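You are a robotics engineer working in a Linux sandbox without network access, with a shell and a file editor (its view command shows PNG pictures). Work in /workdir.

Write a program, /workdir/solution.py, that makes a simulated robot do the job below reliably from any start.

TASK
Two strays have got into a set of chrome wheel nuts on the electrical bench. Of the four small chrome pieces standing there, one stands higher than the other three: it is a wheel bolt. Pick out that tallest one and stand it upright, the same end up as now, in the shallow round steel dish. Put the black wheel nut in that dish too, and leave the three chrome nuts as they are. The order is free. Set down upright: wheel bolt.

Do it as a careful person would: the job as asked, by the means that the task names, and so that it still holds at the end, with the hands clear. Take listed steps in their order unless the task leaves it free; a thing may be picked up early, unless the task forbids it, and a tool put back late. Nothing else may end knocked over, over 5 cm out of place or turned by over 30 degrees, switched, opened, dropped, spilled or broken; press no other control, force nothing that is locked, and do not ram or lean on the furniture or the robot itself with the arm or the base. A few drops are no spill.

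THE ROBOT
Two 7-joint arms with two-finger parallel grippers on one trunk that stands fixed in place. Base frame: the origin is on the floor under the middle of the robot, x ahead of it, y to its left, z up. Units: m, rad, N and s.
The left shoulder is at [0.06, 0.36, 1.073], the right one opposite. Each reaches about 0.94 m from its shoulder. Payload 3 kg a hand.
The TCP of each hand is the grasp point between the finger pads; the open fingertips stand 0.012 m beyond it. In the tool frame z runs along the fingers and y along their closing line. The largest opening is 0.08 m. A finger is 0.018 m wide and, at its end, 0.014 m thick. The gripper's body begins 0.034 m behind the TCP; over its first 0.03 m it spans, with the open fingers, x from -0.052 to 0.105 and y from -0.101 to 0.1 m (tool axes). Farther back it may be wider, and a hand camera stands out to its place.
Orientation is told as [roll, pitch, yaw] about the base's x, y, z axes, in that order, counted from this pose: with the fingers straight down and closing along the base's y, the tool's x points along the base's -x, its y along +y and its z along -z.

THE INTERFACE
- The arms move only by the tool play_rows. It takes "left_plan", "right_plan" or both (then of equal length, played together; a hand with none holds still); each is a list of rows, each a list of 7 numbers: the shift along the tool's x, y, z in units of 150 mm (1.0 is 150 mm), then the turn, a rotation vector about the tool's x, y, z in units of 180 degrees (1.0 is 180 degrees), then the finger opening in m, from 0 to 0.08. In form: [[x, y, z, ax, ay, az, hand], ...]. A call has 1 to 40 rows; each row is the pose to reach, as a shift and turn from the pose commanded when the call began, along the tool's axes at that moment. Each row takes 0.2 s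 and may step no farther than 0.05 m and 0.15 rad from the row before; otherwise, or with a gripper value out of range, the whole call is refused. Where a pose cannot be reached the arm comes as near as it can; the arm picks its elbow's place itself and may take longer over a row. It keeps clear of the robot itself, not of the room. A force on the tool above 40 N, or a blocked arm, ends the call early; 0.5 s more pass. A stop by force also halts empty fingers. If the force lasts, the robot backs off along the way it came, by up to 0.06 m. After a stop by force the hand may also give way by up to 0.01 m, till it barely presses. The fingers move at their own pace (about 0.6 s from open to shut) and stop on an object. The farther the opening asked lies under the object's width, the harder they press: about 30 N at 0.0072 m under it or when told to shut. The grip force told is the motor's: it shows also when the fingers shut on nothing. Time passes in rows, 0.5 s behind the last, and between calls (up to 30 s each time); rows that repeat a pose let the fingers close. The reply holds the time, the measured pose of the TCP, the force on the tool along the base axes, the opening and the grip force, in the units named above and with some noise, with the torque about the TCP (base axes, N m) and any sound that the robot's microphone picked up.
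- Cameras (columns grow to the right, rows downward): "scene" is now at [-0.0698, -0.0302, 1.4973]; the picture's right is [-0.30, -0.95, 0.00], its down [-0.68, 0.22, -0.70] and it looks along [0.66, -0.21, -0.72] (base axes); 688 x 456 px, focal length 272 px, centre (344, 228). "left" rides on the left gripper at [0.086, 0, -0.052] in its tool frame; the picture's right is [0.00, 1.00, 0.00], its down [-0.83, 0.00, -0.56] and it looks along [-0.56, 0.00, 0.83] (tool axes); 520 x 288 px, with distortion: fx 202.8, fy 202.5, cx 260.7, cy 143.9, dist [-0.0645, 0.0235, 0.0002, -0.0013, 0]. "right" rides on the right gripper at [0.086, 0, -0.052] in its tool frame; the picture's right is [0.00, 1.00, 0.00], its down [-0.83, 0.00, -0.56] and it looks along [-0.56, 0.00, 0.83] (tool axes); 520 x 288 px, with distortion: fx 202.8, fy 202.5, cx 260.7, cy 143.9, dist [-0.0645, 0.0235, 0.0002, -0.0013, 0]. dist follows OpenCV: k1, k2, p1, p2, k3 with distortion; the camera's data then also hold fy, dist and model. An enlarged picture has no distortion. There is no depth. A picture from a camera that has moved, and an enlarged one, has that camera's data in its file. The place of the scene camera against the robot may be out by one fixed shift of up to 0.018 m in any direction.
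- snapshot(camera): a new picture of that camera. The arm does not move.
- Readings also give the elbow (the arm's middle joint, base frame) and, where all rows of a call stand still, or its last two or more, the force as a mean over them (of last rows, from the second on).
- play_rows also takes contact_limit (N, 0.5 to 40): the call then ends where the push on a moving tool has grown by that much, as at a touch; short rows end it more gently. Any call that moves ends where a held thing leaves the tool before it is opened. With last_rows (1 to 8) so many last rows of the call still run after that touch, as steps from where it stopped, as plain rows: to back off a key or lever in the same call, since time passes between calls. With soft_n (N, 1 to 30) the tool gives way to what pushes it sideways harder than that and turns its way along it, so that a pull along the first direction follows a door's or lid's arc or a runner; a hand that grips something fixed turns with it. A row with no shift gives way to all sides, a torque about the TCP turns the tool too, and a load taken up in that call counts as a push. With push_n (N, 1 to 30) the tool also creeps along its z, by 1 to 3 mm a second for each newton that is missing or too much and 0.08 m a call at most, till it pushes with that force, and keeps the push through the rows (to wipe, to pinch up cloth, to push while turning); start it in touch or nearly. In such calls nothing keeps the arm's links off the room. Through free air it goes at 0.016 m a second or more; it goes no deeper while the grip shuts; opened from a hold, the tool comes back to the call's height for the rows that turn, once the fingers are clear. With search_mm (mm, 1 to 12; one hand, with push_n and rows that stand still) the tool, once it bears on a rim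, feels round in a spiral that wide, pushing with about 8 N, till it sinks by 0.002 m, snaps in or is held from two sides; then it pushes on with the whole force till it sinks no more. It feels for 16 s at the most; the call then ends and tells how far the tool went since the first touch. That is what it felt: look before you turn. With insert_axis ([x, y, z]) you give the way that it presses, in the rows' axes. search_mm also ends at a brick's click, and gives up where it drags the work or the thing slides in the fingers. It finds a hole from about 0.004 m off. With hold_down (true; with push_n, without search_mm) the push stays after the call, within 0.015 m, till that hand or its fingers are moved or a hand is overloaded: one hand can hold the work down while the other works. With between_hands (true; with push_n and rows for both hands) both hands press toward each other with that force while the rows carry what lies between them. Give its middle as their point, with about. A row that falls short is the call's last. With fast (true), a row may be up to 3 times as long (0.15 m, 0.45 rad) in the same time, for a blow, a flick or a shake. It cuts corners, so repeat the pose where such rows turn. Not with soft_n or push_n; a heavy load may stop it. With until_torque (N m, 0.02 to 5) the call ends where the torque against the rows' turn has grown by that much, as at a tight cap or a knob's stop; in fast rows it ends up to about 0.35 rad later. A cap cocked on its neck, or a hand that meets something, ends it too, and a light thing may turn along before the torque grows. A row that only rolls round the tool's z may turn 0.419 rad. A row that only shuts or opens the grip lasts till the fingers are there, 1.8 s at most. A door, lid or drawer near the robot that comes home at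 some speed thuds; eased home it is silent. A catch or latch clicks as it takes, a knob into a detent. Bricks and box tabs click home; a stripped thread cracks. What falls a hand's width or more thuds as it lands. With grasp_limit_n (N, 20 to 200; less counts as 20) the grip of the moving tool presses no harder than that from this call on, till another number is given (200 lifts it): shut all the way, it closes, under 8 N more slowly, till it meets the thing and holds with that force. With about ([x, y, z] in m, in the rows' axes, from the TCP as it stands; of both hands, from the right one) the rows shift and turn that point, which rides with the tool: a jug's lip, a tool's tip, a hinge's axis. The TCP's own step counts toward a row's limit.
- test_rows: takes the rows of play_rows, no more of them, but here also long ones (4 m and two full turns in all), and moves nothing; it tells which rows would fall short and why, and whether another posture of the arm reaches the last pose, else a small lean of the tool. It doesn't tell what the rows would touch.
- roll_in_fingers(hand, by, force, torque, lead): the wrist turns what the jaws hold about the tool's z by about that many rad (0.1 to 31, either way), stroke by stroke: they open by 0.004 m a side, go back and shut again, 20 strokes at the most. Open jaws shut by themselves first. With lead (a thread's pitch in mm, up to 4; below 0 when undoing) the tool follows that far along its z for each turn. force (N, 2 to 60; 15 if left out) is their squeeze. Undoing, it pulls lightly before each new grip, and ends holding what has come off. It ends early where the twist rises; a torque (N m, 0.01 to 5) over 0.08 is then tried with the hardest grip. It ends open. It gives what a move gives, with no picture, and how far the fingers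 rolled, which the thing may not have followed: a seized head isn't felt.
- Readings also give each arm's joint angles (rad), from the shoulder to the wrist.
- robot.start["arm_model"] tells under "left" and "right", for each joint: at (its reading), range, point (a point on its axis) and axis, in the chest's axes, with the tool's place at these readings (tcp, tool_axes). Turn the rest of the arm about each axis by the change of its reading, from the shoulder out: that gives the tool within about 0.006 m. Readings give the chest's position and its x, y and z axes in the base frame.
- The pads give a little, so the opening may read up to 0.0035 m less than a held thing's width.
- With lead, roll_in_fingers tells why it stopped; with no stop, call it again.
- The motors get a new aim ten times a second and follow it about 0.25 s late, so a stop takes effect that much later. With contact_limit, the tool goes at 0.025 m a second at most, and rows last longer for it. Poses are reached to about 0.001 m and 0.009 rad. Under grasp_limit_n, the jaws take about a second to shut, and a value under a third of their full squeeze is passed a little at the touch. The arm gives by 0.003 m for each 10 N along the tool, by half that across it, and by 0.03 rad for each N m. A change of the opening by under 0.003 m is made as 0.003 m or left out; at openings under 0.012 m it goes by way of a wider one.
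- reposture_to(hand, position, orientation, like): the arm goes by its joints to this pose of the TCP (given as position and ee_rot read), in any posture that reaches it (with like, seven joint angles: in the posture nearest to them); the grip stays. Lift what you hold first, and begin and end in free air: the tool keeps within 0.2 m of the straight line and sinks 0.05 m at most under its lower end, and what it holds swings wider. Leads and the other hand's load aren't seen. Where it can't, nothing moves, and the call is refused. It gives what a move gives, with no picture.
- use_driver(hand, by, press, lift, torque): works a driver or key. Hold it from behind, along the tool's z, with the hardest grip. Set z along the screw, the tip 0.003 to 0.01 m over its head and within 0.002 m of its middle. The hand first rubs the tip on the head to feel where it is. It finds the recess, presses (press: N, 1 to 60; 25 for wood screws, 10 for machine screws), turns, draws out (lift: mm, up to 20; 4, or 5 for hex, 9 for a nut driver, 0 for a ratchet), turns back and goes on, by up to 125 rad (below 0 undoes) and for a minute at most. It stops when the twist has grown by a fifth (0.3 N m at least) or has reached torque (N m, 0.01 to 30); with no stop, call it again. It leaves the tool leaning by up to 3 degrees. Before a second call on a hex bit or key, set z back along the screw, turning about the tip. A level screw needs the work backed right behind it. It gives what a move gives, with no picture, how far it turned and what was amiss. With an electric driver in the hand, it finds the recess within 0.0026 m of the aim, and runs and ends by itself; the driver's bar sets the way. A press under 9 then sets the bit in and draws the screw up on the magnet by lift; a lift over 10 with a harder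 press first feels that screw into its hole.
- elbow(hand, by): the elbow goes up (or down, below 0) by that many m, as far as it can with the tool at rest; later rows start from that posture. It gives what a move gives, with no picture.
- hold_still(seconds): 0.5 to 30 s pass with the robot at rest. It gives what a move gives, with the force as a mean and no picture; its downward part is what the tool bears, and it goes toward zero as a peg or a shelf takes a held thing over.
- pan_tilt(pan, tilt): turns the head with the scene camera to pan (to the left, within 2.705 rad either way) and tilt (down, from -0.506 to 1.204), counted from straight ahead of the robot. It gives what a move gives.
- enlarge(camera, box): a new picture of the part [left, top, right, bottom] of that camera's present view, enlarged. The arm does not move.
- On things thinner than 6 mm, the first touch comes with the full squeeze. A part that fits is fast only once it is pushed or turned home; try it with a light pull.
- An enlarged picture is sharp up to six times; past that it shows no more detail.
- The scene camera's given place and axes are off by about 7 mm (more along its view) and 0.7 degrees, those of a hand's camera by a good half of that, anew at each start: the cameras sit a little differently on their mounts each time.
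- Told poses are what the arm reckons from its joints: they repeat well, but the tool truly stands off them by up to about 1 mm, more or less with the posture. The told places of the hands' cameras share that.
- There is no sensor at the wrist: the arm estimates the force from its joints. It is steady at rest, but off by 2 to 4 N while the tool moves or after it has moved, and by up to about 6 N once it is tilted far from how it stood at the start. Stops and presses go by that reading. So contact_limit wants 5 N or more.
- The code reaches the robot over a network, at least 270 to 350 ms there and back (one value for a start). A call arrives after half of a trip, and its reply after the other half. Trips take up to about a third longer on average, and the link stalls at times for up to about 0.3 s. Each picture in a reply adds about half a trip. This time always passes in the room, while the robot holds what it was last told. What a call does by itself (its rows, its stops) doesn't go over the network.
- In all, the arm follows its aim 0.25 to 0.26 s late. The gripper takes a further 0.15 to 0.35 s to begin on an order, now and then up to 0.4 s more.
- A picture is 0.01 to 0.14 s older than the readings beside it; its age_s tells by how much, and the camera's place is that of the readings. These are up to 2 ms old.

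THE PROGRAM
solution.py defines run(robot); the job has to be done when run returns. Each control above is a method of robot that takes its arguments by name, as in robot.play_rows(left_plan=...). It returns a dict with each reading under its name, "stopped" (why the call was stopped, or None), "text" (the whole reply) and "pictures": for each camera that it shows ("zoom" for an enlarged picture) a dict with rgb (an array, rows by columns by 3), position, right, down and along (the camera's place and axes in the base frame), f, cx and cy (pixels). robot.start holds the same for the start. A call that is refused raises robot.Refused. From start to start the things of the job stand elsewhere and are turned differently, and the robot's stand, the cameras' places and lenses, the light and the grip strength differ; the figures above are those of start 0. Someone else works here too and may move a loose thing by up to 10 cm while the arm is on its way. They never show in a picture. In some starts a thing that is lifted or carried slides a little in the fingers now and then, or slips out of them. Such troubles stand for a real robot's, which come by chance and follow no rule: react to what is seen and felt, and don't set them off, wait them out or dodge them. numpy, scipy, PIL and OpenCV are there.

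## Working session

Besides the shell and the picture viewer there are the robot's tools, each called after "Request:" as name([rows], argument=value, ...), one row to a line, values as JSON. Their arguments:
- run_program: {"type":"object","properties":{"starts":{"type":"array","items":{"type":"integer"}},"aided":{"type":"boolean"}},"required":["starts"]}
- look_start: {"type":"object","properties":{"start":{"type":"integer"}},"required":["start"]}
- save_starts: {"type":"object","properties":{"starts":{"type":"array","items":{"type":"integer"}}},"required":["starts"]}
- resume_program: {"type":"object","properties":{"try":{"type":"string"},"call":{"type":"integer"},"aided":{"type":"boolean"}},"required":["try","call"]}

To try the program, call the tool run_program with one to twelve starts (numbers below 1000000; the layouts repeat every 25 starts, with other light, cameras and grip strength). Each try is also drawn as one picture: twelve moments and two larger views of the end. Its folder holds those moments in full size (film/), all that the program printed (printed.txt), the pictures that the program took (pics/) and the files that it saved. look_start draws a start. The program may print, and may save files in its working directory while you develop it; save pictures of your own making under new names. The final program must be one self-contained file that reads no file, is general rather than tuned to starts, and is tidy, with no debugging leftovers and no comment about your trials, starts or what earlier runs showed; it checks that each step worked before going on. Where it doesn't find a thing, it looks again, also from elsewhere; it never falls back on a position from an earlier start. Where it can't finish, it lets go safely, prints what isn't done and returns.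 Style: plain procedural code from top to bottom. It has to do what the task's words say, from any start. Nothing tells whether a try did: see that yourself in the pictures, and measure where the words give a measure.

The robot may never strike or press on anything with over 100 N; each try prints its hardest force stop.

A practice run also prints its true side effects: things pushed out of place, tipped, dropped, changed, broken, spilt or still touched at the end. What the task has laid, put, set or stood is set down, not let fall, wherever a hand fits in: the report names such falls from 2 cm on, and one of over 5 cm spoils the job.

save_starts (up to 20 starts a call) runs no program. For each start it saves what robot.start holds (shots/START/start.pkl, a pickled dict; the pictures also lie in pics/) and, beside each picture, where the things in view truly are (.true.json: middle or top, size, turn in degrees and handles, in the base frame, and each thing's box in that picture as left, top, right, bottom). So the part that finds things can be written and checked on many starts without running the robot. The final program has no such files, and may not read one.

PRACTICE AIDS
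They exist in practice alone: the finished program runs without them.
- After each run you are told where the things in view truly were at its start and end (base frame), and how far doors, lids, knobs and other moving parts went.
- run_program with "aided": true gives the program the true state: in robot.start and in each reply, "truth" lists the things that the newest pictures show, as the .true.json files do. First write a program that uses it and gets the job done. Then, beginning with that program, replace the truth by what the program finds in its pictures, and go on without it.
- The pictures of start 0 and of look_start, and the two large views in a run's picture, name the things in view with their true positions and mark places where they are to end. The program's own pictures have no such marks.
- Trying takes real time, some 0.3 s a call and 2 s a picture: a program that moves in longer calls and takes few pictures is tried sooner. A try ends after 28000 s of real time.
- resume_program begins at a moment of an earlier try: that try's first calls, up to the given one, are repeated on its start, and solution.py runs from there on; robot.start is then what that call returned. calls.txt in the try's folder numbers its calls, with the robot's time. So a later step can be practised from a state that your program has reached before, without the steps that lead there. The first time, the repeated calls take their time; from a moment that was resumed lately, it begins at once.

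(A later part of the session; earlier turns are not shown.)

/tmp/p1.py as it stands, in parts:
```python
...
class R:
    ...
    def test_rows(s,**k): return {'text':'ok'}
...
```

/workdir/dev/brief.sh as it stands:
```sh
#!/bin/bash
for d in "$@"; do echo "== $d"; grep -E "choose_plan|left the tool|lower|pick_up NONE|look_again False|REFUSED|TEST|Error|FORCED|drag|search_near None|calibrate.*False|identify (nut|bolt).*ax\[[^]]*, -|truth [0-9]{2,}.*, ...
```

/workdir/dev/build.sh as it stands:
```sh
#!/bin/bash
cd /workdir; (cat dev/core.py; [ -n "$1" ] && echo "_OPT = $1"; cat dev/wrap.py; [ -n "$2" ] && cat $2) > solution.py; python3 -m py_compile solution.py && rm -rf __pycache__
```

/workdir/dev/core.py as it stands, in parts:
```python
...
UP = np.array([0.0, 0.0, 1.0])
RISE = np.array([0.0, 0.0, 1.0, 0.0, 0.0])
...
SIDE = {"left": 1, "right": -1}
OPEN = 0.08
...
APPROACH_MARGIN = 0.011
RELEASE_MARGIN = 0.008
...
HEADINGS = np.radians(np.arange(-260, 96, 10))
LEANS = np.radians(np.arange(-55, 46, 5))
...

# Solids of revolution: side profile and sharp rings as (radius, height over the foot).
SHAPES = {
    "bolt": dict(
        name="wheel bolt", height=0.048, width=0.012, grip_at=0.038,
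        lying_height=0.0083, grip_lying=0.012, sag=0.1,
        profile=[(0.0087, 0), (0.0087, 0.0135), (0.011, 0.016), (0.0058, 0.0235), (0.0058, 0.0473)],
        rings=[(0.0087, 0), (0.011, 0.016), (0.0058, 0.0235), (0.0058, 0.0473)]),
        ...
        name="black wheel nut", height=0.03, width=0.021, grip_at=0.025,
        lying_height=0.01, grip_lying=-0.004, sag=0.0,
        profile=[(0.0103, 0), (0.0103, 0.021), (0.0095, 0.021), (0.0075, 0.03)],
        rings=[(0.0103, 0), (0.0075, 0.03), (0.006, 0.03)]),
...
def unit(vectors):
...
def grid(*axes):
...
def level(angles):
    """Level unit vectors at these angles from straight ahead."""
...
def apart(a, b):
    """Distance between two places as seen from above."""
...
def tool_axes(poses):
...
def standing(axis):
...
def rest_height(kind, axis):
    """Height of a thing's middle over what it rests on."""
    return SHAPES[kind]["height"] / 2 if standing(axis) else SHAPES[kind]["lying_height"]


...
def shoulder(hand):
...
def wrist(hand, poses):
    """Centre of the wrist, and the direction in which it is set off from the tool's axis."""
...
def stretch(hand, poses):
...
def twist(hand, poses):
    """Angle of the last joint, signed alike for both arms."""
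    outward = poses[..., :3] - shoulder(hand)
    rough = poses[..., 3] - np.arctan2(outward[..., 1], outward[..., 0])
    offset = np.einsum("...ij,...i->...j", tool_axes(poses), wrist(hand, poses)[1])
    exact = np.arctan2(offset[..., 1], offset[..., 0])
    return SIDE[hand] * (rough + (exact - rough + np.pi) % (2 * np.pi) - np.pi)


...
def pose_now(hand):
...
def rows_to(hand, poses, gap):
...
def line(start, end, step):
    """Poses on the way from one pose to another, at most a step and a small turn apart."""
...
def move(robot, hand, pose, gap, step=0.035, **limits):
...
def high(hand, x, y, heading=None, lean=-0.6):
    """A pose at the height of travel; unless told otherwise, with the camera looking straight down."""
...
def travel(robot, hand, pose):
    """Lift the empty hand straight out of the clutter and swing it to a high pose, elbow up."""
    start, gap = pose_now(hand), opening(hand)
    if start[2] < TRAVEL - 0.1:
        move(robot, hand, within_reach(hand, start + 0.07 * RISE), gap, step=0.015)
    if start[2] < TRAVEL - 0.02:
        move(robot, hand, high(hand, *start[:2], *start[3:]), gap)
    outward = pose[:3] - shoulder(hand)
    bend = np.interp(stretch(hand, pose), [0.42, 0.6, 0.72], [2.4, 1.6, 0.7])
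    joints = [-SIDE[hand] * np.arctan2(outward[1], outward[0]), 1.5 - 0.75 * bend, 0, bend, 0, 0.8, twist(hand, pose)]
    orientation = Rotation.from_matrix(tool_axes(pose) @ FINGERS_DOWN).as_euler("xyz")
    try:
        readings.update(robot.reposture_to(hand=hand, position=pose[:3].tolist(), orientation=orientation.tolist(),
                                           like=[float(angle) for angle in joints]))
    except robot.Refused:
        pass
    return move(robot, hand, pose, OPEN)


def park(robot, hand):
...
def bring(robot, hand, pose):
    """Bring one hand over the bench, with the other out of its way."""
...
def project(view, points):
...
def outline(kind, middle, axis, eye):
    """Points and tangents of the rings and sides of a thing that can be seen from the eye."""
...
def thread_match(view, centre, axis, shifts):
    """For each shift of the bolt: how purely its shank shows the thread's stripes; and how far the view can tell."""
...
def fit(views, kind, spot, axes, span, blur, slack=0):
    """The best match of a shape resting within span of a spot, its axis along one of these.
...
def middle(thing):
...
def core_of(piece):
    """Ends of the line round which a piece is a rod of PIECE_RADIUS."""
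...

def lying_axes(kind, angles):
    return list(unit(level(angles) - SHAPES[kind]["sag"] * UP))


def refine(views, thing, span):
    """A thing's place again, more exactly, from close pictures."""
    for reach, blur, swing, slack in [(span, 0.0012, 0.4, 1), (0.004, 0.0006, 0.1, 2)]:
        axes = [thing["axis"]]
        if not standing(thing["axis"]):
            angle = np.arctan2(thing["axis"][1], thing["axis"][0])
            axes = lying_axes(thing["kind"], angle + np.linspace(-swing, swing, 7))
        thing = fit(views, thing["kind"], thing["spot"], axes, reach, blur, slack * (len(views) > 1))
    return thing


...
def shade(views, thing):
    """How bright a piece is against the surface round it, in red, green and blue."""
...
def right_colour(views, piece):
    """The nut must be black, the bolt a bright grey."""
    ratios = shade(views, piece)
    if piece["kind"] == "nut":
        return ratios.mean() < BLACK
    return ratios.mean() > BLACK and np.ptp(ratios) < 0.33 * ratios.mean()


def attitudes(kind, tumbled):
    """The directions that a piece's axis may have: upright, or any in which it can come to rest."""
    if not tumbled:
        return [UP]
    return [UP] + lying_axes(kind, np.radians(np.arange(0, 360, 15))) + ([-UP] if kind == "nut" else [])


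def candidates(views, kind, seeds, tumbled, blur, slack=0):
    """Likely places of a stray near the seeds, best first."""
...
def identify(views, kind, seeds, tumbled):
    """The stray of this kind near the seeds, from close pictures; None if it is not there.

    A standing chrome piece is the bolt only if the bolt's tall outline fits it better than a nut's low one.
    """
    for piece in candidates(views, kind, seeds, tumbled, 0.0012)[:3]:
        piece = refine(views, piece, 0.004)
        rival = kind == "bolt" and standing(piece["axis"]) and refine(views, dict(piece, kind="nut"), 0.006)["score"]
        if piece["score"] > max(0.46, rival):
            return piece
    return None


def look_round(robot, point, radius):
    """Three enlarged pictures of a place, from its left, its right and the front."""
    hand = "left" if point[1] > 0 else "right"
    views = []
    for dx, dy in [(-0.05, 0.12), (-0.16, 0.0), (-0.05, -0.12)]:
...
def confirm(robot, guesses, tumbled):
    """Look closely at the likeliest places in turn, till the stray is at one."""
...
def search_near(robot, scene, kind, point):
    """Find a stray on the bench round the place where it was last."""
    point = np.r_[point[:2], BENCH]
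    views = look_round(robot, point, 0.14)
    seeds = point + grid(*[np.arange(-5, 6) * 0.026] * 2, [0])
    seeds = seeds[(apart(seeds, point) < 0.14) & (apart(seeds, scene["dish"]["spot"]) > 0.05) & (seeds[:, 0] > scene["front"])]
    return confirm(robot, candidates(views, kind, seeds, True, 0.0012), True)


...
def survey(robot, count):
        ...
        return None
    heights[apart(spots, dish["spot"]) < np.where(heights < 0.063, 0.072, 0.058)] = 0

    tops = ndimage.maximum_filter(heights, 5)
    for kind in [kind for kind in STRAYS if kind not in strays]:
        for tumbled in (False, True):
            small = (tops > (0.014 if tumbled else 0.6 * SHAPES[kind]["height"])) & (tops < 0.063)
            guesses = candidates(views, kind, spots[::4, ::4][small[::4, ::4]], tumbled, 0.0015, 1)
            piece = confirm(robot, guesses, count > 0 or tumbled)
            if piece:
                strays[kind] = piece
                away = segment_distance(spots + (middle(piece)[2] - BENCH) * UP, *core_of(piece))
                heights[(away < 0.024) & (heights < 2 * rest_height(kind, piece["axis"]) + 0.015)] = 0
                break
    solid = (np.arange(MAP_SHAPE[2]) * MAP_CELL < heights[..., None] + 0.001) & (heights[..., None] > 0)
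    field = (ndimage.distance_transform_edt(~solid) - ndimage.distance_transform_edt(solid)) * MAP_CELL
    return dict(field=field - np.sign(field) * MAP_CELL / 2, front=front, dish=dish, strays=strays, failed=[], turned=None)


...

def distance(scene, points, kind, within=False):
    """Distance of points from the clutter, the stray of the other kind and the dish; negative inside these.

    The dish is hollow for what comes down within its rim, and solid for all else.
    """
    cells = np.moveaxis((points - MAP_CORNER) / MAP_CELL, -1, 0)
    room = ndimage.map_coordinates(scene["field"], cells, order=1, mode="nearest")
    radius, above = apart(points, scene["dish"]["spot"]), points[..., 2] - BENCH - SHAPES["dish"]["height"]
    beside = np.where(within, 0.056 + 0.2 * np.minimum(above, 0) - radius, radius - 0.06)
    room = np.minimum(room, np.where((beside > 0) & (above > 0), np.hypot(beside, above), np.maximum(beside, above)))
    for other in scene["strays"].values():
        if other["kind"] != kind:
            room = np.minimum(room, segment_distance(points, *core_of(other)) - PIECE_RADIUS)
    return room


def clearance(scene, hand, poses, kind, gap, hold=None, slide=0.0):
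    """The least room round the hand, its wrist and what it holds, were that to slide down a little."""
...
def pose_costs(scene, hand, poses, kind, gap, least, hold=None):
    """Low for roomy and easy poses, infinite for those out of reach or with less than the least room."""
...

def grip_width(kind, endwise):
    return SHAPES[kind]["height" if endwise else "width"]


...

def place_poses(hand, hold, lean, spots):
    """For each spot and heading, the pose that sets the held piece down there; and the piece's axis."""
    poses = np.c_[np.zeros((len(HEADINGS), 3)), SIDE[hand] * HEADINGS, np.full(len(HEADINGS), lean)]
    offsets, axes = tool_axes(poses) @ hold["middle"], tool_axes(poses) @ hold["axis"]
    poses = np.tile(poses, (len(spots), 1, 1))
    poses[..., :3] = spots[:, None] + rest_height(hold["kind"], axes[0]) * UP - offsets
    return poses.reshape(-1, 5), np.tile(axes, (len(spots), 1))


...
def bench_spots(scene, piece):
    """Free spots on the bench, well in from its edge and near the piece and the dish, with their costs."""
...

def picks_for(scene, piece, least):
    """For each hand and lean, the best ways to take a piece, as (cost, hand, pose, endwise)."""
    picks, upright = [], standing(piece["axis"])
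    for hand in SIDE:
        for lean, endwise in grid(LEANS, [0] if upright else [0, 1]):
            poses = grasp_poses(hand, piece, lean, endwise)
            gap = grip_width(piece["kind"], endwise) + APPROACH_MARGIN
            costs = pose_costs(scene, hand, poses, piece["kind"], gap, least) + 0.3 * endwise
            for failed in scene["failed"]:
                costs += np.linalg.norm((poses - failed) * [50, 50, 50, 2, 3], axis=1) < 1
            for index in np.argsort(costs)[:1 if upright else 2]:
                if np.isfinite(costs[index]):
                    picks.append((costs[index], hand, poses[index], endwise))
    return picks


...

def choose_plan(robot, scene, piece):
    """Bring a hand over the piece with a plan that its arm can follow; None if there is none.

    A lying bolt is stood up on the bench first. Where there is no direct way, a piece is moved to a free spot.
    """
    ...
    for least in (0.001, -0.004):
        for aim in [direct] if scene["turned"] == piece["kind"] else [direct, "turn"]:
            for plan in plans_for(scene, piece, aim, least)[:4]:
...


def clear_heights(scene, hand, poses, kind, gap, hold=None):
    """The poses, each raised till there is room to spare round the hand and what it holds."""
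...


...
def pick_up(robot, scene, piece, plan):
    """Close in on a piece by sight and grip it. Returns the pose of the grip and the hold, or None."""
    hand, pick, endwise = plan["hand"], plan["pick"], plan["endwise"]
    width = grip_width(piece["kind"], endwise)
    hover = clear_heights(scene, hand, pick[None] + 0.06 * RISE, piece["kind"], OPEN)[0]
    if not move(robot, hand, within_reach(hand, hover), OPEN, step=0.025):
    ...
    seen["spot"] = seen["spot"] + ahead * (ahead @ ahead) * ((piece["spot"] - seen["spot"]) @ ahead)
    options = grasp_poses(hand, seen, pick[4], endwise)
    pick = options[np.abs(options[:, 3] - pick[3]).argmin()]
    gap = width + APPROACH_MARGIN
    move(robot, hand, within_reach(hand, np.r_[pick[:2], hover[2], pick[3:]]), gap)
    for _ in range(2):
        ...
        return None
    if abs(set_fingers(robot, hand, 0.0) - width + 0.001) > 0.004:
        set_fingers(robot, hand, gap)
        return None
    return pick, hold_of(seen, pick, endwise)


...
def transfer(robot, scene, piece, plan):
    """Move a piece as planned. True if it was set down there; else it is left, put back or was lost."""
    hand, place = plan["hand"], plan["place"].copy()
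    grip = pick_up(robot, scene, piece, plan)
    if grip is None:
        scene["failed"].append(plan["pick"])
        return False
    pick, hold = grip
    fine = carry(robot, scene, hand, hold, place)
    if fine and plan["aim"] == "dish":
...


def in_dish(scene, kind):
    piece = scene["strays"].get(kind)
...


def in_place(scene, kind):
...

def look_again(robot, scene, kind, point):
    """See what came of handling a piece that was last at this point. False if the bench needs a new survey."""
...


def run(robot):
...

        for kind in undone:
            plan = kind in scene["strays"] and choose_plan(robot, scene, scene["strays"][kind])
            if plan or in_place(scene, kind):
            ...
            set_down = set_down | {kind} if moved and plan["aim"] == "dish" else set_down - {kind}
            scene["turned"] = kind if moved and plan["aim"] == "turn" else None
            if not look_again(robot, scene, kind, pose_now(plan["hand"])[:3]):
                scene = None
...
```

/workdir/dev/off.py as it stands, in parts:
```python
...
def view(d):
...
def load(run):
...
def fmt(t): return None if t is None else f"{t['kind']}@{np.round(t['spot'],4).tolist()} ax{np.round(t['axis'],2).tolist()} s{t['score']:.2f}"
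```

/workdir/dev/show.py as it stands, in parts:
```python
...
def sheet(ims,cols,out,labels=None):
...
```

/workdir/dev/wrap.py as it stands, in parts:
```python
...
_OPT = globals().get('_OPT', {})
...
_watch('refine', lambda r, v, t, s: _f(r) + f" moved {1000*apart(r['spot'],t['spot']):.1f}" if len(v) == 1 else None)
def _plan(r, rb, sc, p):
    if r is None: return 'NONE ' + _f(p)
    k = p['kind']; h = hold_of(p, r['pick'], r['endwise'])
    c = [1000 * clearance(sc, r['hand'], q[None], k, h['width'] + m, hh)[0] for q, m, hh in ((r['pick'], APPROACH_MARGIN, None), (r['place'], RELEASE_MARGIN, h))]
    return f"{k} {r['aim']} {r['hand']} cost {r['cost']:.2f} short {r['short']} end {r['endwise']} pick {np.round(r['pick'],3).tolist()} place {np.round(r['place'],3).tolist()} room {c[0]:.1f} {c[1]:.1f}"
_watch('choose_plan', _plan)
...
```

```bash
cd /workdir && cp dev/core.py dev/core_v2.py && python - <<'E'
s=open('dev/core.py').read()
def rep(a,b,n=1):
    global s
    assert s.count(a)==n,(a,s.count(a)); s=s.replace(a,b)
rep('''# Solids of revolution: side profile and sharp rings as (radius, height over the foot).
''','''# Solids of revolution: side profile and sharp rings as (radius, height over the foot).
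# Grips on a lying piece are (place along the axis from the middle, width there).
''')
rep('''        lying_height=0.0083, grip_lying=0.012, sag=0.1,
''','''        lying_grips=[(0.012, 0.012), (-0.018, 0.019)], lying_slope=-0.1,
''')
rep('''        lying_height=0.01, grip_lying=-0.004, sag=0.0,
''','''        lying_grips=[(-0.004, 0.021)], lying_slope=0.0,
''')
rep('''    """Height of a thing's middle over what it rests on."""
    return SHAPES[kind]["height"] / 2 if standing(axis) else SHAPES[kind]["lying_height"]
''','''    """Height of a thing's middle over what its lower end rests on."""
    profile, flat, rise = SHAPES[kind]["profile"], np.hypot(*axis[:2]), axis[2] * SHAPES[kind]["height"] / 2
    return max(profile[0][0] * flat + rise, profile[-1][0] * flat - rise)


def bearing(vectors):
    return np.arctan2(vectors[..., 1], vectors[..., 0])


def sloping(angles, slopes):
    """Unit vectors for each of these bearings and slopes."""
    angles, slopes = grid(angles, slopes).T
    return list(unit(level(angles) + slopes[:, None] * UP))
''')
rep('''    outward = poses[..., :3] - shoulder(hand)
    rough = poses[..., 3] - np.arctan2(outward[..., 1], outward[..., 0])
    offset = np.einsum("...ij,...i->...j", tool_axes(poses), wrist(hand, poses)[1])
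    exact = np.arctan2(offset[..., 1], offset[..., 0])
''','''    rough = poses[..., 3] - bearing(poses[..., :3] - shoulder(hand))
    exact = bearing(np.einsum("...ij,...i->...j", tool_axes(poses), wrist(hand, poses)[1]))
''')
rep('''    outward = pose[:3] - shoulder(hand)
    bend =''','''    bend =''')
rep('''-SIDE[hand] * np.arctan2(outward[1], outward[0]), 1.5''','''-SIDE[hand] * bearing(pose[:3] - shoulder(hand)), 1.5''')
rep('''def lying_axes(kind, angles):
    return list(unit(level(angles) - SHAPES[kind]["sag"] * UP))


''','')
rep('''        axes = [thing["axis"]]
        if not standing(thing["axis"]):
            angle = np.arctan2(thing["axis"][1], thing["axis"][0])
            axes = lying_axes(thing["kind"], angle + np.linspace(-swing, swing, 7))
''','''        axes = [thing["axis"]]
        if not standing(thing["axis"]):
            axes = list(Rotation.from_rotvec(np.outer(np.linspace(-swing, swing, 7), UP)).apply(thing["axis"]))
''')
rep('''np.ptp(ratios) < 0.33 * ratios.mean()''','''np.ptp(ratios) < 0.24 * ratios.mean()''')
rep('''    return [UP] + lying_axes(kind, np.radians(np.arange(0, 360, 15))) + ([-UP] if kind == "nut" else [])
''','''    lying = sloping(np.radians(np.arange(0, 360, 15)), [SHAPES[kind]["lying_slope"]])
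    return [UP] + lying + ([-UP] if kind == "nut" else [])
''')
rep('''    A standing chrome piece is the bolt only if the bolt's tall outline fits it better than a nut's low one.
    """
    for piece in candidates(views, kind, seeds, tumbled, 0.0012)[:3]:
        piece = refine(views, piece, 0.004)
        rival = kind == "bolt" and standing(piece["axis"]) and refine(views, dict(piece, kind="nut"), 0.006)["score"]
        if piece["score"] > max(0.46, rival):
            return piece
''','''    A standing chrome piece is the bolt only if the bolt's tall outline fits it better than a nut's low one.
    A lying piece may have one end propped up on something.
    """
    for piece in candidates(views, kind, seeds, tumbled, 0.0012)[:3]:
        piece, rival = refine(views, piece, 0.004), 0.0
        if not standing(piece["axis"]):
            slopes = sloping([bearing(piece["axis"])], [-0.5, -0.3, 0.1, 0.3, 0.5])
            propped = max((refine(views, dict(piece, axis=axis), 0.006) for axis in slopes), key=lambda fit: fit["score"])
            piece = propped if propped["score"] > piece["score"] + 0.02 else piece
        elif kind == "bolt":
            rival = refine(views, dict(piece, kind="nut"), 0.006)["score"]
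        if piece["score"] > max(0.52, rival):
            return piece
''')
rep('''    """Find a stray on the bench round the place where it was last."""''','''    """Find a stray on the bench round the place where it was last, leaving out the things known to be there."""''')
rep('''    return confirm(robot, candidates(views, kind, seeds, True, 0.0012), True)
''','''    guesses = candidates(views, kind, seeds, True, 0.0012)
    return confirm(robot, [guess for guess in guesses if distance(scene, middle(guess)[None], kind)[0] > 0], True)
''')
rep('''            piece = confirm(robot, guesses, count > 0 or tumbled)
''','''            piece = confirm(robot, [guess for guess in guesses if (guess["axis"][2] < 0.5) == tumbled], tumbled)
''')
a=s.index('def grip_width('); b=s.index('def place_poses(')
s=s[:a]+'''def grips_on(piece):
    """Ways for the fingers to take a piece: across its axis, or a lying one also askew or end to end.

    Fingers that close askew need a wider gap, and swing the piece into line.
    """
    shape = SHAPES[piece["kind"]]
    if standing(piece["axis"]):
        grips = [dict(along=0.0, width=shape["width"], angle=0.0, skew=0.0, cost=0.0)]
    else:
        grips = [dict(along=along, width=width, angle=skew, skew=skew, cost=0.1 * rank + abs(skew))
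                 for skew in (0.0, -0.5, 0.5) for rank, (along, width) in enumerate(shape["lying_grips"])]
        grips.append(dict(along=0.0, width=shape["height"], angle=np.pi / 2, skew=0.0, cost=0.3))
    return [dict(grip, gap=grip["width"] + 0.023 * abs(grip["skew"]) + APPROACH_MARGIN) for grip in grips]


def grasp_poses(hand, piece, lean, grip):
    """Poses that take a standing piece by its upper part, or a lying one with the fingertips just off the surface."""
    if standing(piece["axis"]):
        point, headings = piece["spot"] + SHAPES[piece["kind"]]["grip_at"] * UP, SIDE[hand] * HEADINGS
    else:
        point = middle(piece) + grip["along"] * piece["axis"]
        point[2] = max(point[2], piece["spot"][2] + 0.001 + 0.012 * np.cos(lean) + 0.009 * abs(np.sin(lean)))
        headings = bearing(piece["axis"]) + grip["angle"] + np.pi * np.arange(-3, 3)
        headings = headings[np.abs(SIDE[hand] * headings - HEADINGS.mean()) < 3.1]
    return np.array([np.r_[point, heading, lean] for heading in headings])


def hold_of(piece, pose, grip):
    """How a piece sits in the hand, in tool axes, once it is gripped at this pose."""
    axes = tool_axes(pose - [0, 0, 0, grip["skew"], 0])
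    return dict(kind=piece["kind"], middle=(middle(piece) - pose[:3]) @ axes, axis=piece["axis"] @ axes, width=grip["width"])


'''+s[b:]
a=s.index('def picks_for('); b=s.index('def choose_plan(')
s=s[:a]+'''def standing_costs(scene, spots):
    """For a bolt lying on each spot, at each ten degrees of bearing: how hard it is to take it and stand it up."""
    costs = np.full((len(spots), 36), 2.0)
    for hand in SIDE:
        for step, axis in enumerate(sloping(np.radians(np.arange(0, 360, 10)), [SHAPES["bolt"]["lying_slope"]])):
            bolt = dict(kind="bolt", spot=np.zeros(3), axis=axis)
            grip = grips_on(bolt)[0]
            for pose in grasp_poses(hand, bolt, np.radians(-50), grip):
                if np.cos(pose[3] - bearing(axis)) > 0:
                    poses = pose + np.pad(spots, [(0, 0), (0, 2)])
                    costs[:, step] = np.minimum(costs[:, step], pose_costs(scene, hand, poses, "bolt", grip["gap"], 0.001))
    return ndimage.uniform_filter1d(costs, 3, mode="wrap")


def picks_for(scene, piece, least):
    """For each hand, lean and grip, the best poses to take a piece, as (cost, hand, pose, grip), best first."""
    picks = []
    for hand in SIDE:
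        for grip in grips_on(piece):
            for lean in LEANS:
                poses = grasp_poses(hand, piece, lean, grip)
                costs = pose_costs(scene, hand, poses, piece["kind"], grip["gap"], least) + grip["cost"]
                for failed in scene["failed"]:
                    costs += np.linalg.norm((poses - failed) * [50, 50, 50, 2, 3], axis=1) < 1
                best = np.argsort(costs)[:1 if standing(piece["axis"]) else 2]
                picks += [(costs[index], hand, poses[index], grip) for index in best if np.isfinite(costs[index])]
    return sorted(picks, key=lambda pick: pick[0])


def plans_for(scene, piece, aim, least):
    """Ways to move a piece: into the "dish", or onto the bench to "stand" it up or to "shift" it to a better spot."""
    spots, spot_costs = (dish_spots if aim == "dish" else bench_spots)(scene, piece)
    lying = not standing(piece["axis"])
    later = standing_costs(scene, spots) if aim == "shift" and lying and piece["kind"] == "bolt" else np.zeros((len(spots), 36))
    plans = []
    for pick_cost, hand, pick, grip in picks_for(scene, piece, least):
        hold = hold_of(piece, pick, grip)
        lean = np.arctan2(-hold["axis"][0], -hold["axis"][2]) if aim == "stand" else pick[4]
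        if abs(lean) > 1 or (aim == "stand" and (grip["along"] <= 0 or grip["skew"])) or len(plans) > 60:
            continue
        places, axes = place_poses(hand, hold, lean, spots)
        swing = np.abs(places[:, 3] - pick[3])
        effort = pick_cost + 0.03 * swing
        effort += (spot_costs[:, None] + later[:, np.rint(np.degrees(bearing(axes)) / 10).astype(int) % 36]).ravel()
        # The rim can keep a leaning hand from bringing a lying nut right down to the floor.
        for short in (0.0, 0.01) if aim == "dish" and lying else (0.0,):
            poses, gap = places + short * RISE, hold["width"] + RELEASE_MARGIN
            costs = np.where(swing < 2.9, effort + 40 * short, np.inf)
            costs[swing < 2.9] += pose_costs(scene, hand, poses[swing < 2.9], piece["kind"], gap, -0.003, hold)
            if np.isfinite(costs).any():
                plans.append(dict(cost=costs.min(), spot_costs=costs.reshape(len(spots), -1).min(1), aim=aim, hand=hand,
                                  pick=pick, grip=grip, place=poses[costs.argmin()], short=short))
    return sorted(plans, key=lambda plan: plan["cost"])


'''+s[b:]
rep('''    """For each spot and heading, the pose that sets the held piece down there; and the piece's axis."""''','''    """For each spot and heading, the pose that sets the held piece down there; and its axis for each heading."""''')
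rep('''    return poses.reshape(-1, 5), np.tile(axes, (len(spots), 1))''','''    return poses.reshape(-1, 5), axes''')
rep('''        for aim in [direct] if scene["turned"] == piece["kind"] else [direct, "turn"]:''','''        for aim in [direct, "shift"] if scene["shifts"] < 3 else [direct]:''')
rep('''failed=[], turned=None)''','''failed=[], shifts=0)''')
rep('''            scene["turned"] = kind if moved and plan["aim"] == "turn" else None
''','''            scene["shifts"] = scene["shifts"] + moved if plan["aim"] == "shift" else 0
''')
rep('''    hand, pick, endwise = plan["hand"], plan["pick"], plan["endwise"]
    width = grip_width(piece["kind"], endwise)
''','''    hand, pick, grip, gap = plan["hand"], plan["pick"], plan["grip"], plan["grip"]["gap"]
''')
rep('''grasp_poses(hand, seen, pick[4], endwise)''','''grasp_poses(hand, seen, pick[4], grip)''')
rep('''    gap = width + APPROACH_MARGIN
    move(''','''    move(''')
rep('''0.0) - width + 0.001)''','''0.0) - grip["width"] + 0.001)''')
rep('''hold_of(seen, pick, endwise)''','''hold_of(seen, pick, grip)''')
rep('''    grip = pick_up(robot, scene, piece, plan)
    if grip is None:''','''    taken = pick_up(robot, scene, piece, plan)
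    if taken is None:''')
rep('''    pick, hold = grip
''','''    pick, hold = taken
''')
open('dev/core.py','w').write(s)

w=open('dev/wrap.py').read()
w=w.replace("r['endwise'])\n","r['grip'])\n").replace("end {r['endwise']}","grip {r['grip']['along']}/{r['grip']['angle']:.1f}").replace("((r['pick'], APPROACH_MARGIN, None)","((r['pick'], r['grip']['gap'] - h['width'], None)")
open('dev/wrap.py','w').write(w)
E
grep -n "endwise\|turned\|lying_axes" dev/core.py dev/wrap.py
sed -i "s#s/ end 0.0//#s/ grip 0.0\\\\/0.0//#" dev/brief.sh
cat > /tmp/p4.py <<'E'
import sys; sys.path.insert(0,'/workdir/dev')
from off import *
import collections, multiprocessing as mp
def scene_of(run,k=0):
    sc=pickle.load(open(f'runs/{run}/scenes.pkl','rb'))[k]; H=sc['H']*0.005
    solid=(np.arange(56)*0.005<H[...,None]+0.001)&(H[...,None]>0)
    f=(ndimage.distance_transform_edt(~solid)-ndimage.distance_transform_edt(solid))*0.005
    return dict(sc,field=f-np.sign(f)*0.0025,failed=[],shifts=0,strays=dict(sc['strays']))
def room(sc,p,r):
    k=p['kind']; h=C.hold_of(p,r['pick'],r['grip'])
    return [1000*C.clearance(sc,r['hand'],q[None],k,g,hh)[0] for q,g,hh in ((r['pick'],r['grip']['gap'],None),(r['place'],h['width']+C.RELEASE_MARGIN,h))]
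def first(sc,p):
    direct="stand" if p["kind"]=="bolt" and not C.standing(p["axis"]) else "dish"
    for least in (0.001,-0.004):
        for aim in [direct,'shift'] if sc['shifts']<3 else [direct]:
            P=C.plans_for(sc,p,aim,least)
            if P: return P[0]
def chain(sc,p):
    seq=[]; kind=p['kind']
    for step in range(5):
        sc['strays'][kind]=p; t=time.process_time(); r=first(sc,p); t=time.process_time()-t
        if r is None: seq.append('NONE'); break
        h=C.hold_of(p,r['pick'],r['grip']); A=C.tool_axes(r['place']); mid=r['place'][:3]+A@h['middle']; ax=A@h['axis']
        g=r['grip']; tag='' if g['cost']==0 else 'E' if g['angle']>1 else ('H' if g['along']<-0.01 else '')+('K' if g['skew'] else '')
        a,b=room(sc,p,r)
        seq.append(f"{r['aim']}{tag}{'S' if r['short'] else ''}({np.degrees(r['pick'][4]):.0f};{a:.1f} {b:.1f};{t:.0f}s)"); sc['shifts']=sc['shifts']+1 if r['aim']=='shift' else 0
        if r['aim']=='dish': break
        p=dict(p,spot=np.r_[mid[:2],0.86],axis=C.UP if C.standing(ax) else C.sloping([C.bearing(ax)],[C.SHAPES[kind]['lying_slope']])[0])
    return seq
runs=['010_start0']+[f'011_start{k}' for k in (26,2,3,4,5,6)]+[f'013_start{k}' for k in range(7,15)]
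def job(a):
    i,run,kind,where,seed,n=a; rng=np.random.default_rng([seed,i]); base=scene_of(run); out=[]
    if kind=='bolt' and where!='empty': nut=dict(base['strays']['nut'],spot=np.r_[C.plans_for(base,base['strays']['nut'],'dish',0.001)[0]['place'][:2],0.874])
    for rep in range(n):
        sc=dict(base,strays=dict(base['strays'])); D=sc['dish']['spot']; p0=sc['strays'][kind]
        if kind=='bolt':
            if where=='empty': del sc['strays']['nut']
            else: sc['strays']['nut']=nut
        while True:
            ax=C.sloping(rng.uniform(0,6.28,1),[C.SHAPES[kind]['lying_slope']])[0]
            if where=='bench': sp=p0['spot']+(D-p0['spot'])*rng.uniform(0,1)+np.r_[rng.normal(0,0.03,2),0]
            else: sp=D+np.r_[rng.uniform(-0.04,0.04,2),0.014]
            p=dict(kind=kind,spot=sp,axis=ax,score=1); core=np.linspace(*C.core_of(p),5)
            if C.distance(sc,core,kind,where!='bench').min()>(0.003 if where=='bench' else 0.008) and sp[0]>sc['front']+0.01 and (where=='bench')==(C.apart(sp,D)>0.05): break
        out.append((f"{run[4:]} D{np.round(D[:2],2)} {np.round(sp[:2]-D[:2],3)} ax{np.round(ax[:2],1)}",chain(sc,p)))
    return out
if __name__=='__main__':
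    kind,where,seed,n=sys.argv[1],sys.argv[2],int(sys.argv[3]),int(sys.argv[4]); tally=collections.Counter()
    with mp.Pool(mp.cpu_count()) as P:
        for out in P.map(job,[(i,r,kind,where,seed,n) for i,r in enumerate(runs)],1):
            for d0,seq in out:
                tally[' '.join(s.split('(')[0] for s in seq)]+=1
                if ('NONE' in seq and where=='bench') or len(sys.argv)>5: print(d0,seq)
    print(tally)
E
cat > /tmp/q3.py <<'E'
import sys; sys.path.insert(0,'/tmp')
from p4 import *
sc=scene_of('017_start53'); print(chain(sc,sc['strays']['bolt']))
sc=scene_of('011_start6'); sc['dish']=scene_of('016_start56')['dish']; sc['strays']['nut']=scene_of('016_start56')['strays']['nut']
print(chain(sc,dict(kind='bolt',spot=np.array([0.847,0.219,0.86]),axis=C.unit(np.array([0.96,-0.26,0.07])),score=1)))
E
nproc; OMP_NUM_THREADS=1 python /tmp/q3.py; time OMP_NUM_THREADS=1 python /tmp/p4.py bolt bench 0 4
```

```text
2
['shiftHK(25;1.1 14.2;0s)', 'stand(-50;3.3 1.8;0s)', 'dish(-45;31.6 2.7;0s)']
['shiftH(10;8.1 23.7;1s)', 'stand(-50;3.3 1.8;0s)', 'dish(-40;33.4 4.6;0s)']
start5 D[ 0.76 -0.04] [-0.074 -0.004] ax[-0.6 -0.8] ['NONE']
start14 D[ 0.84 -0.03] [-0.036  0.08 ] ax[-0.1 -1. ] ['NONE']
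Counter({'shift stand dish': 17, 'shiftH stand dish': 16, 'shiftE stand dish': 9, 'shiftK stand dish': 8, 'stand dish': 6, 'NONE': 2, 'shiftHK stand dish': 2})
real	1m21.885s
user	2m36.356s
sys	0m0.945s
```

```bash
cd /workdir && cat > /tmp/q4.py <<'E'
import sys; sys.path.insert(0,'/tmp')
from p4 import *
sc=scene_of('017_start53'); p=sc['strays']['bolt']
for c,h,q,g in C.picks_for(sc,p,0.001)[:14]: print(f"{c:.2f}",h,np.round(q,3),g['along'],g['angle'],C.clearance(sc,h,q[None],'bolt',g['gap']).round(4),C.stretch(h,q).round(3),C.twist(h,q).round(2))
for r in C.plans_for(sc,p,'shift',0.001)[:8]: print(f"{r['cost']:.2f}",r['hand'],np.round(r['pick'],2),np.round(r['place'],2),r['grip']['along'],r['grip']['angle'],np.round(room(sc,p,r),1))
S,c=C.bench_spots(sc,p); T=C.standing_costs(sc,S); print(np.round(S[:6,:2],2)); print(np.round(T[:6],1))
E
export OMP_NUM_THREADS=1; python /tmp/q4.py; python /tmp/p4.py bolt dish 0 3;  python /tmp/p4.py bolt empty 0 3
```

```text
1.45 left [ 0.834  0.022  0.876 -3.608 -0.436] -0.018 -0.5 [0.0011] 0.679 -3.21
1.53 left [ 0.834  0.022  0.876 -0.467  0.436] -0.018 -0.5 [0.0011] 0.679 -0.07
3.04 left [ 0.83  0.02  0.88 -0.47  0.44] [ 0.66  0.14  0.88 -1.57  0.44] -0.018 -0.5 [ 1.1 14.2]
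3.75 left [ 0.83  0.02  0.88 -3.61 -0.44] [ 0.66  0.08  0.88 -1.75 -0.44] -0.018 -0.5 [ 1.1 28.1]
[[ 0.68  0.1 ]
 [ 0.68 -0.12]
 [ 0.66  0.08]
 [ 0.66  0.1 ]
 [ 0.66  0.12]
 [ 0.68 -0.2 ]]
[[2.  2.  2.  2.  2.  2.  2.  2.  2.  2.  2.  2.  2.  2.  1.5 1.1 0.6 0.6
  0.6 0.6 0.6 1.1 1.5 1.5 1.1 0.6 1.1 1.5 2.  1.6 1.6 1.6 2.  2.  2.  2. ]
 [2.  2.  2.  2.  2.  2.  2.  1.6 1.6 1.1 1.1 0.6 0.6 1.1 1.1 1.1 0.6 0.6
  0.6 0.6 0.6 0.6 1.1 1.5 2.  2.  2.  2.  2.  2.  2.  2.  2.  2.  2.  2. ]
 [2.  2.  2.  2.  2.  2.  2.  2.  1.6 1.6 1.6 1.6 1.6 1.1 1.1 0.6 0.6 0.6
  0.6 0.6 0.6 0.6 0.7 1.1 1.6 1.5 1.1 1.1 1.5 2.  2.  2.  2.  2.  2.  2. ]
 [2.  2.  2.  2.  2.  2.  2.  2.  1.6 1.6 1.6 2.  2.  1.6 1.1 0.7 0.6 0.6
  0.6 0.6 0.6 0.6 1.1 1.1 1.1 0.6 0.6 1.1 1.5 2.  1.6 1.6 1.6 2.  2.  2. ]
 [2.  2.  2.  2.  2.  2.  2.  2.  1.6 1.6 1.6 2.  2.  1.5 1.1 0.6 0.6 0.6
  0.6 0.6 0.6 0.7 0.7 0.7 0.6 0.6 0.6 0.6 0.6 0.7 1.1 1.6 2.  2.  2.  2. ]
 [2.  2.  2.  2.  2.  2.  2.  2.  2.  2.  2.  1.5 1.1 0.6 0.6 0.6 0.6 0.6
  0.6 0.6 1.1 1.5 2.  2.  2.  2.  2.  2.  2.  2.  2.  2.  2.  2.  2.  2. ]]
Counter({'NONE': 32, 'shiftK stand dish': 6, 'shiftH stand dish': 4, 'shiftHK stand dish': 2, 'shift stand dish': 1})
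Counter({'NONE': 16, 'shift stand dish': 16, 'shiftK stand dish': 9, 'shiftH stand dish': 4})
```

```bash
cd /workdir && python - <<'E'
s=open('dev/core.py').read()
def rep(a,b,n=1):
    global s
    assert s.count(a)==n,(a,s.count(a)); s=s.replace(a,b)
rep('''costs = np.full((len(spots), 36), 2.0)''','''costs = np.full((len(spots), 36), 1.4)''')
a=s.index('def choose_plan('); b=s.index('def clear_heights(')
s=s[:a]+'''def choose_plan(robot, scene, piece, aims):
    """Bring a hand over the piece with a plan that its arm can follow; None if there is none."""
    for least in (0.001, -0.004):
        for aim in aims:
            for plan in plans_for(scene, piece, aim, least)[:4]:
                hand, pick, place = plan["hand"], plan["pick"], plan["place"]
                if not bring(robot, hand, high(hand, *pick[:2], *pick[3:])):
                    continue
                lifted = np.linspace(pick, place, 8) + 0.05 * RISE
                rows = rows_to(hand, np.vstack([pick + 0.07 * RISE, pick, lifted, place]), OPEN)
                if "fall short" not in robot.test_rows(**{hand + "_plan": rows})["text"]:
                    return plan
    return None


def next_plan(robot, scene, undone):
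    """The plan for the next move, or None.

    A lying bolt is stood up on the bench first. Where there is no direct way, a piece is shifted to a free spot.
    A bolt that lies in the dish comes out before all else, and the nut makes way for it if that helps.
    """
    strays, moves = scene["strays"], []
    for kind in [kind for kind in undone if kind in strays]:
        direct = "stand" if kind == "bolt" and not standing(strays[kind]["axis"]) else "dish"
        moves.append((kind, [direct, "shift"] if scene["shifts"] < 4 else [direct]))
    if in_dish(scene, "bolt") and not in_place(scene, "bolt"):
        moves.reverse()
        if in_dish(scene, "nut") and plans_for(dict(scene, strays={}), strays["bolt"], "shift", -0.004):
            moves.insert(1, ("nut", ["shift"]))
    for kind, aims in moves:
        plan = choose_plan(robot, scene, strays[kind], aims)
        if plan:
            return dict(plan, kind=kind)
    return None


'''+s[b:]
a=s.index('        for kind in undone:\n            plan = kind in'); b=s.index('    for hand in SIDE:\n        park(robot, hand)\n    for kind in undone')
s=s[:a]+'''        plan = next_plan(robot, scene, undone)
        if plan:
            kind = plan["kind"]
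            moved = transfer(robot, scene, scene["strays"][kind], plan)
            set_down = set_down | {kind} if moved and plan["aim"] == "dish" else set_down - {kind}
            scene["shifts"] = scene["shifts"] + moved if plan["aim"] == "shift" else 0
            if not look_again(robot, scene, kind, pose_now(plan["hand"])[:3]):
                scene = None
        elif all(in_place(scene, kind) for kind in undone):
            break
        else:
            scene = None

'''+s[b:]
# in_dish / in_place belong with the planning
a=s.index('def in_dish('); b=s.index('def look_again(')
blk=s[a:b]; s=s[:a]+s[b:]
rep('def distance(scene',blk+'def distance(scene')
open('dev/core.py','w').write(s)
w=open('dev/wrap.py').read()
w=w.replace("def _plan(r, rb, sc, p):","def _plan(r, rb, sc, p, aims):")
open('dev/wrap.py','w').write(w)
E
sed -i "s/sc\['shifts'\]<3/sc['shifts']<4/" /tmp/p4.py
cat > dev/x_resume.py <<'E'

# ---- practice: begin from a resumed moment
_run1 = _run
def _run(robot):
    st = dict(robot.start); pics = {}
    for h in SIDE:
        z = robot.r.snapshot(camera=h); pics[h] = z['pictures'][h]; st.update({k: v for k, v in z.items() if k != 'pictures'})
    robot.start = dict(st, pictures=pics)
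    sv = survey
    def once(rb, n):
        if n: return sv(rb, n)
        cf = confirm
        if _OPT.get('near'): globals()['confirm'] = lambda *a: None
        sc = sv(rb, n); globals()['confirm'] = cf
        if sc and _OPT.get('near'):
            p = search_near(rb, sc, 'bolt', np.array(_OPT['near']))
            if p: sc['strays']['bolt'] = p
        return sc
    globals()['survey'] = once
    np_ = next_plan
    def only_bolt(rb, sc, undone):
        if in_place(sc, 'nut') and not _T.get('nut moved'): undone = [k for k in undone if k != 'nut']
        r = np_(rb, sc, undone)
        if r and r['kind'] == 'nut': _T['nut moved'] = True
        return r
    globals()['next_plan'] = only_bolt
    _run1(robot)
E
dev/build.sh "{'set':{'MAX_STEPS':9,'MAX_SURVEYS':1}}" dev/x_resume.py; cp solution.py /tmp/s_a.py
```

```text
(no output)
```

Request:
resume_program(try="015_start53", call=206, aided=true)

```text
start 53: the program ran to its end; ended at 931 s after 279 calls; force stops 0; side effects: none; picture: runs/018_start53/film.png
truly, at the start (base frame, m): wheel bolt middle [0.764, 0.062, 0.884], turned -74.0 degrees; top dish top [0.914, -0.03, 0.874], turned 86.0 degrees; black wheel nut middle [0.683, -0.303, 0.875], turned -19.0 degrees; chrome wheel nut middle [0.699, 0.2, 0.875], turned 0.0 degrees; sooty spark plug middle [0.79, 0.2, 0.907], turned 0.0 degrees; new spark plug middle [0.79, 0.145, 0.907], turned 0.0 degrees; sooty spark plug middle [0.79, 0.255, 0.907], turned 0.0 degrees; chrome wheel nut middle [0.699, 0.3, 0.875], turned 0.0 degrees; spark plug stand middle [0.79, 0.2, 0.871], turned -90.0 degrees; chrome wheel nut middle [0.699, 0.0, 0.875], turned 0.0 degrees; brake fluid sample jar middle [0.81, -0.27, 0.915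], turned -90.0 degrees; blast guard middle [0.959, 0.28, 0.997], turned to -0.0 degrees (shut 0.0, open 100.0); red charger clip middle [0.785, -0.57, 0.871], turned -90.0 degrees; sample cup middle [0.79, -0.15, 0.89], turned 0.0 degrees; degreaser dab can middle [0.84, 0.41, 0.897], turned -90.0 degrees
truly, at the end (base frame, m): wheel bolt middle [0.888, -0.025, 0.898], turned -53.0 degrees; top dish top [0.913, -0.03, 0.874], turned 88.0 degrees; black wheel nut middle [0.907, -0.042, 0.889], turned 21.0 degrees; rusty long bolt middle [0.69, 0.635, 0.87], turned -90.0 degrees; red charger clip middle [0.785, -0.57, 0.871], turned -90.0 degrees; rusty long bolt middle [0.747, 0.635, 0.87], turned -84.0 degrees; motorcycle battery middle [0.79, -0.7, 0.919], turned -90.0 degrees; degreaser dab can middle [0.84, 0.41, 0.897], turned -90.0 degrees; chrome wheel nut middle [0.699, 0.3, 0.875], turned 0.0 degrees; grinder wheels middle [0.97, 0.63, 1.01], turned to 0.0 degrees (shut 0.0, open 360.0); brake fluid sample jar middle [0.81, -0.27, 0.915], turned -90.0 degrees; sooty spark plug middle [0.79, 0.255, 0.907], turned 0.0 degrees
truly, parts that move: blast guard turns from 0 (shut) to 100 (open) degrees: -0 at the start, -0 to -0 on the way, -0 at the end; fluid tester probe slides from 0 (shut) to 70 (open) mm: 0 at the start, 0 to 0 on the way, 0 at the end; fluid test key slides from 0 (shut) to 4 (open) mm: -0 at the start, -0 to -0 on the way, -0 at the end; bulbs drawer slides from 0 (shut) to 374 (open) mm: 0 at the start, 0 to 0 on the way, 0 at the end; grinder wheels turns from 0 (shut) to 360 (open) degrees: 0 at the start, 0 to 0 on the way, 0 at the end; plug blast key slides from 0 (shut) to 4 (open) mm: -0 at the start, -0 to -0 on the way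, -0 at the end; grinder stop key slides from 0 (shut) to 4 (open) mm: -0 at the start, -0 to -0 on the way, -0 at the end; grinder start key slides from 0 (shut) to 4 (open) mm: -0 at the start, -0 to -0 on the way, -0 at the end
Not done: the black wheel nut was not seen set down in the dish as asked.
```

```bash
cd /workdir && dev/build.sh "{'set':{'MAX_STEPS':9,'MAX_SURVEYS':1},'near':[0.812,0.215]}" dev/x_resume.py
```

```text
(no output)
```

Request:
resume_program(try="015_start56", call=202, aided=true)

```text
start 56: the program ran to its end; ended at 518 s after 94 calls; force stops 0; side effects: wheel bolt tipped; wheel bolt was let fall 4 cm into its place; picture: runs/019_start56/film.png
truly, at the start (base frame, m): wheel bolt middle [0.811, 0.227, 0.884], turned -38.0 degrees; top dish top [0.916, 0.073, 0.874], turned 43.0 degrees; black wheel nut middle [0.796, -0.045, 0.875], turned 168.0 degrees; chrome wheel nut middle [0.77, 0.392, 0.875], turned 0.0 degrees; chrome wheel nut middle [0.77, 0.292, 0.875], turned 0.0 degrees; sooty spark plug middle [0.89, 0.305, 0.907], turned 0.0 degrees; sooty spark plug middle [0.89, 0.25, 0.907], turned 0.0 degrees; chrome wheel nut middle [0.77, 0.092, 0.875], turned 0.0 degrees; new spark plug middle [0.89, 0.195, 0.907], turned 0.0 degrees; spark plug stand middle [0.89, 0.25, 0.871], turned -90.0 degrees
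truly, at the end (base frame, m): wheel bolt middle [0.846, 0.219, 0.87], turned -99.0 degrees; top dish top [0.916, 0.073, 0.874], turned 43.0 degrees; black wheel nut middle [0.901, 0.083, 0.889], turned 150.0 degrees; chrome wheel nut middle [0.77, 0.392, 0.875], turned 0.0 degrees; rusty long bolt middle [0.79, 0.685, 0.87], turned -90.0 degrees; motorcycle battery middle [0.89, -0.65, 0.919], turned -90.0 degrees; chrome wheel nut middle [0.77, 0.292, 0.875], turned 0.0 degrees; red charger clip middle [0.885, -0.52, 0.871], turned -90.0 degrees; rusty long bolt middle [0.847, 0.685, 0.87], turned -84.0 degrees; degreaser dab can middle [0.94, 0.46, 0.897], turned -90.0 degrees
truly, parts that move: blast guard turns from 0 (shut) to 100 (open) degrees: -0 at the start, -0 to -0 on the way, -0 at the end; grinder stop key slides from 0 (shut) to 4 (open) mm: -0 at the start, -0 to -0 on the way, -0 at the end; plug spark key slides from 0 (shut) to 4 (open) mm: -0 at the start, -0 to -0 on the way, -0 at the end; fluid tester probe slides from 0 (shut) to 70 (open) mm: 0 at the start, 0 to 0 on the way, 0 at the end; fluid test key slides from 0 (shut) to 4 (open) mm: -0 at the start, -0 to -0 on the way, -0 at the end; bulbs drawer slides from 0 (shut) to 374 (open) mm: 0 at the start, 0 to 0 on the way, 0 at the end; grinder wheels turns from 0 (shut) to 360 (open) degrees: 0 at the start, 0 to 0 on the way, 0 at the end; grinder start key slides from 0 (shut) to 4 (open) mm: -0 at the start, -0 to -0 on the way, -0 at the end
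Not done: the black wheel nut was not seen set down in the dish as asked.
Not done: the wheel bolt was not seen set down in the dish as asked.
```

```bash
cd /workdir && W=2500 dev/brief.sh runs/018_start53 runs/019_start56
```

```text
== runs/018_start53
id bolt@[0.8522, 0.0223] ax[0.99, 0.03, -0.1] s0.61|bolt shift left grip -0.018/0.0 L -0.349 -0.349 room -2.5 15.8 v43|row 5 (left hand) SLIP|truth 46 wheel bolt ([0.845, 0.041, 0.868], 96)|id bolt@[0.8483, 0.0404] ax[0.98, -0.16, -0.1] s0.67|bolt shift left grip 0.012/0.0 L -0.436 -0.436 room -0.9 17.5 v54|row 4 (left hand) SLIP|truth 57 wheel bolt ([0.851, 0.04, 0.868], 96)|id bolt@[0.8534, 0.0387] ax[0.98, -0.16, -0.1] s0.69|bolt shift left grip -0.018/0.0 L -0.262 -0.262 room 2.0 16.1 v65|lower True dz 0.1|truth 68 wheel bolt ([0.66, 0.078, 0.868], 96)|id bolt@[0.6604, 0.0775] ax[-0.88, 0.47, -0.1] s0.74|bolt stand right grip 0.012/0.0 L -0.873 0.798 room 3.3 1.8 v73|lower True dz 1.1|bolt dish right L -0.785 -0.785 room 31.6 3.6 v81|lower True dz 0.2|

== runs/019_start56
search_near None v37|
```

```bash
cd /workdir && tail -12 runs/019_start56/log.txt | cut -c1-300; cat > /tmp/q2.py <<'E'
import sys; sys.path.insert(0,'/workdir/dev')
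from off import *
V=load('019_start56'); W=[view(V[i]) for i in (32,33,34)]
sp=np.array([0.846,0.219,0.86])
p=C.fit(W,'bolt',sp,C.attitudes('bolt',True),0.014,0.0012); print(fmt(p),C.shade(W,p),C.right_colour(W,p)); p=C.refine(W,p,0.004); print(fmt(p))
for ax in C.sloping([C.bearing(p['axis'])],[-0.5,-0.3,0.1,0.3,0.5]): print(fmt(C.refine(W,dict(p,axis=ax),0.006)))
p=C.refine(W,dict(p,axis=C.sloping([C.bearing(p['axis'])],[0.1])[0]),0.006)
ims=[]
for w in W:
    im=w['rgb'].copy(); pts,_=C.outline('bolt',C.middle(p),p['axis'],w['eye'])
    im=cv2.resize(im,None,fx=2,fy=2)
    for u in C.project(w,pts): cv2.circle(im,tuple(((u+0.5)*2).astype(int)),1,(0,255,0))
    ims.append(im[:,260:780]); print(C.refine([w],p,0.004)['score'], C.thread_match(w,C.middle(p),p['axis'],np.zeros((1,3))))
sheet(ims,3,'view/a.png')
E
python /tmp/q2.py
```

```text
 436.7 identify nut@[0.9029, 0.0848, 0.874] ax[0.0, 0.0, 1.0] s0.88 shade [0.21, 0.21, 0.22] asnut 0.88 [1.6s v28]
 436.7 candidates 9 seeds:  [3.8s v28]
 436.7 identify none bolt [3.8s v28]
 436.7 inspect_dish dish@[0.9184, 0.0743, 0.86] ax[0.0, 0.0, 1.0] s0.77 [5.6s v28]
 436.7 candidates 41 seeds: bolt@[0.7735, 0.2935, 0.86] ax[0.0, 0.0, 1.0] s0.38 | bolt@[0.7718, 0.3918, 0.86] ax[0.0, 0.0, 1.0] s0.37 | bolt@[0.7718, 0.0917, 0.86] ax[0.0, 0.0, 1.0] s0.35 [0.5s v28]
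 436.7 candidates 112 seeds: bolt@[0.7735, 0.2935, 0.86] ax[0.0, 0.0, 1.0] s0.38 | bolt@[0.7718, 0.3918, 0.86] ax[0.0, 0.0, 1.0] s0.37 | bolt@[0.7718, 0.0917, 0.86] ax[0.0, 0.0, 1.0] s0.35 [24.4s v28]
 436.7 survey dish@[0.9184, 0.0743, 0.86] ax[0.0, 0.0, 1.0] s0.77 front 0.695 | nut@[0.9029, 0.0848, 0.874] ax[0.0, 0.0, 1.0] s0.88 [43.4s v28]
 475.8 candidates 85 seeds: bolt@[0.7734, 0.0934, 0.86] ax[0.0, 0.0, 1.0] s0.40 | bolt@[0.7726, 0.2944, 0.86] ax[0.0, 0.0, 1.0] s0.40 | bolt@[0.85, 0.2206, 0.86] ax[0.96, -0.26, -0.1] s0.36 [19.8s v31]
 504.0 identify none bolt [0.5s v34]
 513.6 identify none bolt [0.6s v37]
 513.6 search_near None [20.9s v37]
 518.0 END
bolt@[0.8572, 0.2274, 0.86] ax[-0.86, -0.5, -0.1] s0.14 [29.70614085 27.86932075 26.42433333] True
bolt@[0.8572, 0.2301, 0.86] ax[-0.96, -0.25, -0.1] s0.14
bolt@[0.8582, 0.2351, 0.86] ax[-0.82, -0.37, -0.45] s0.10
bolt@[0.8572, 0.2337, 0.86] ax[-0.85, -0.45, -0.29] s0.12
bolt@[0.8557, 0.2367, 0.86] ax[-0.99, -0.02, 0.1] s0.18
bolt@[0.8542, 0.2361, 0.86] ax[-0.96, 0.01, 0.29] s0.12
bolt@[0.8534, 0.2361, 0.86] ax[-0.87, 0.19, 0.45] s0.11
0.25286725357748674 (array([0.04086047]), np.float64(0.4))
0.13993717962861982 (array([0.04927955]), np.float64(0.4))
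0.24047245854223742 (array([0.05232769]), np.float64(0.4))
```

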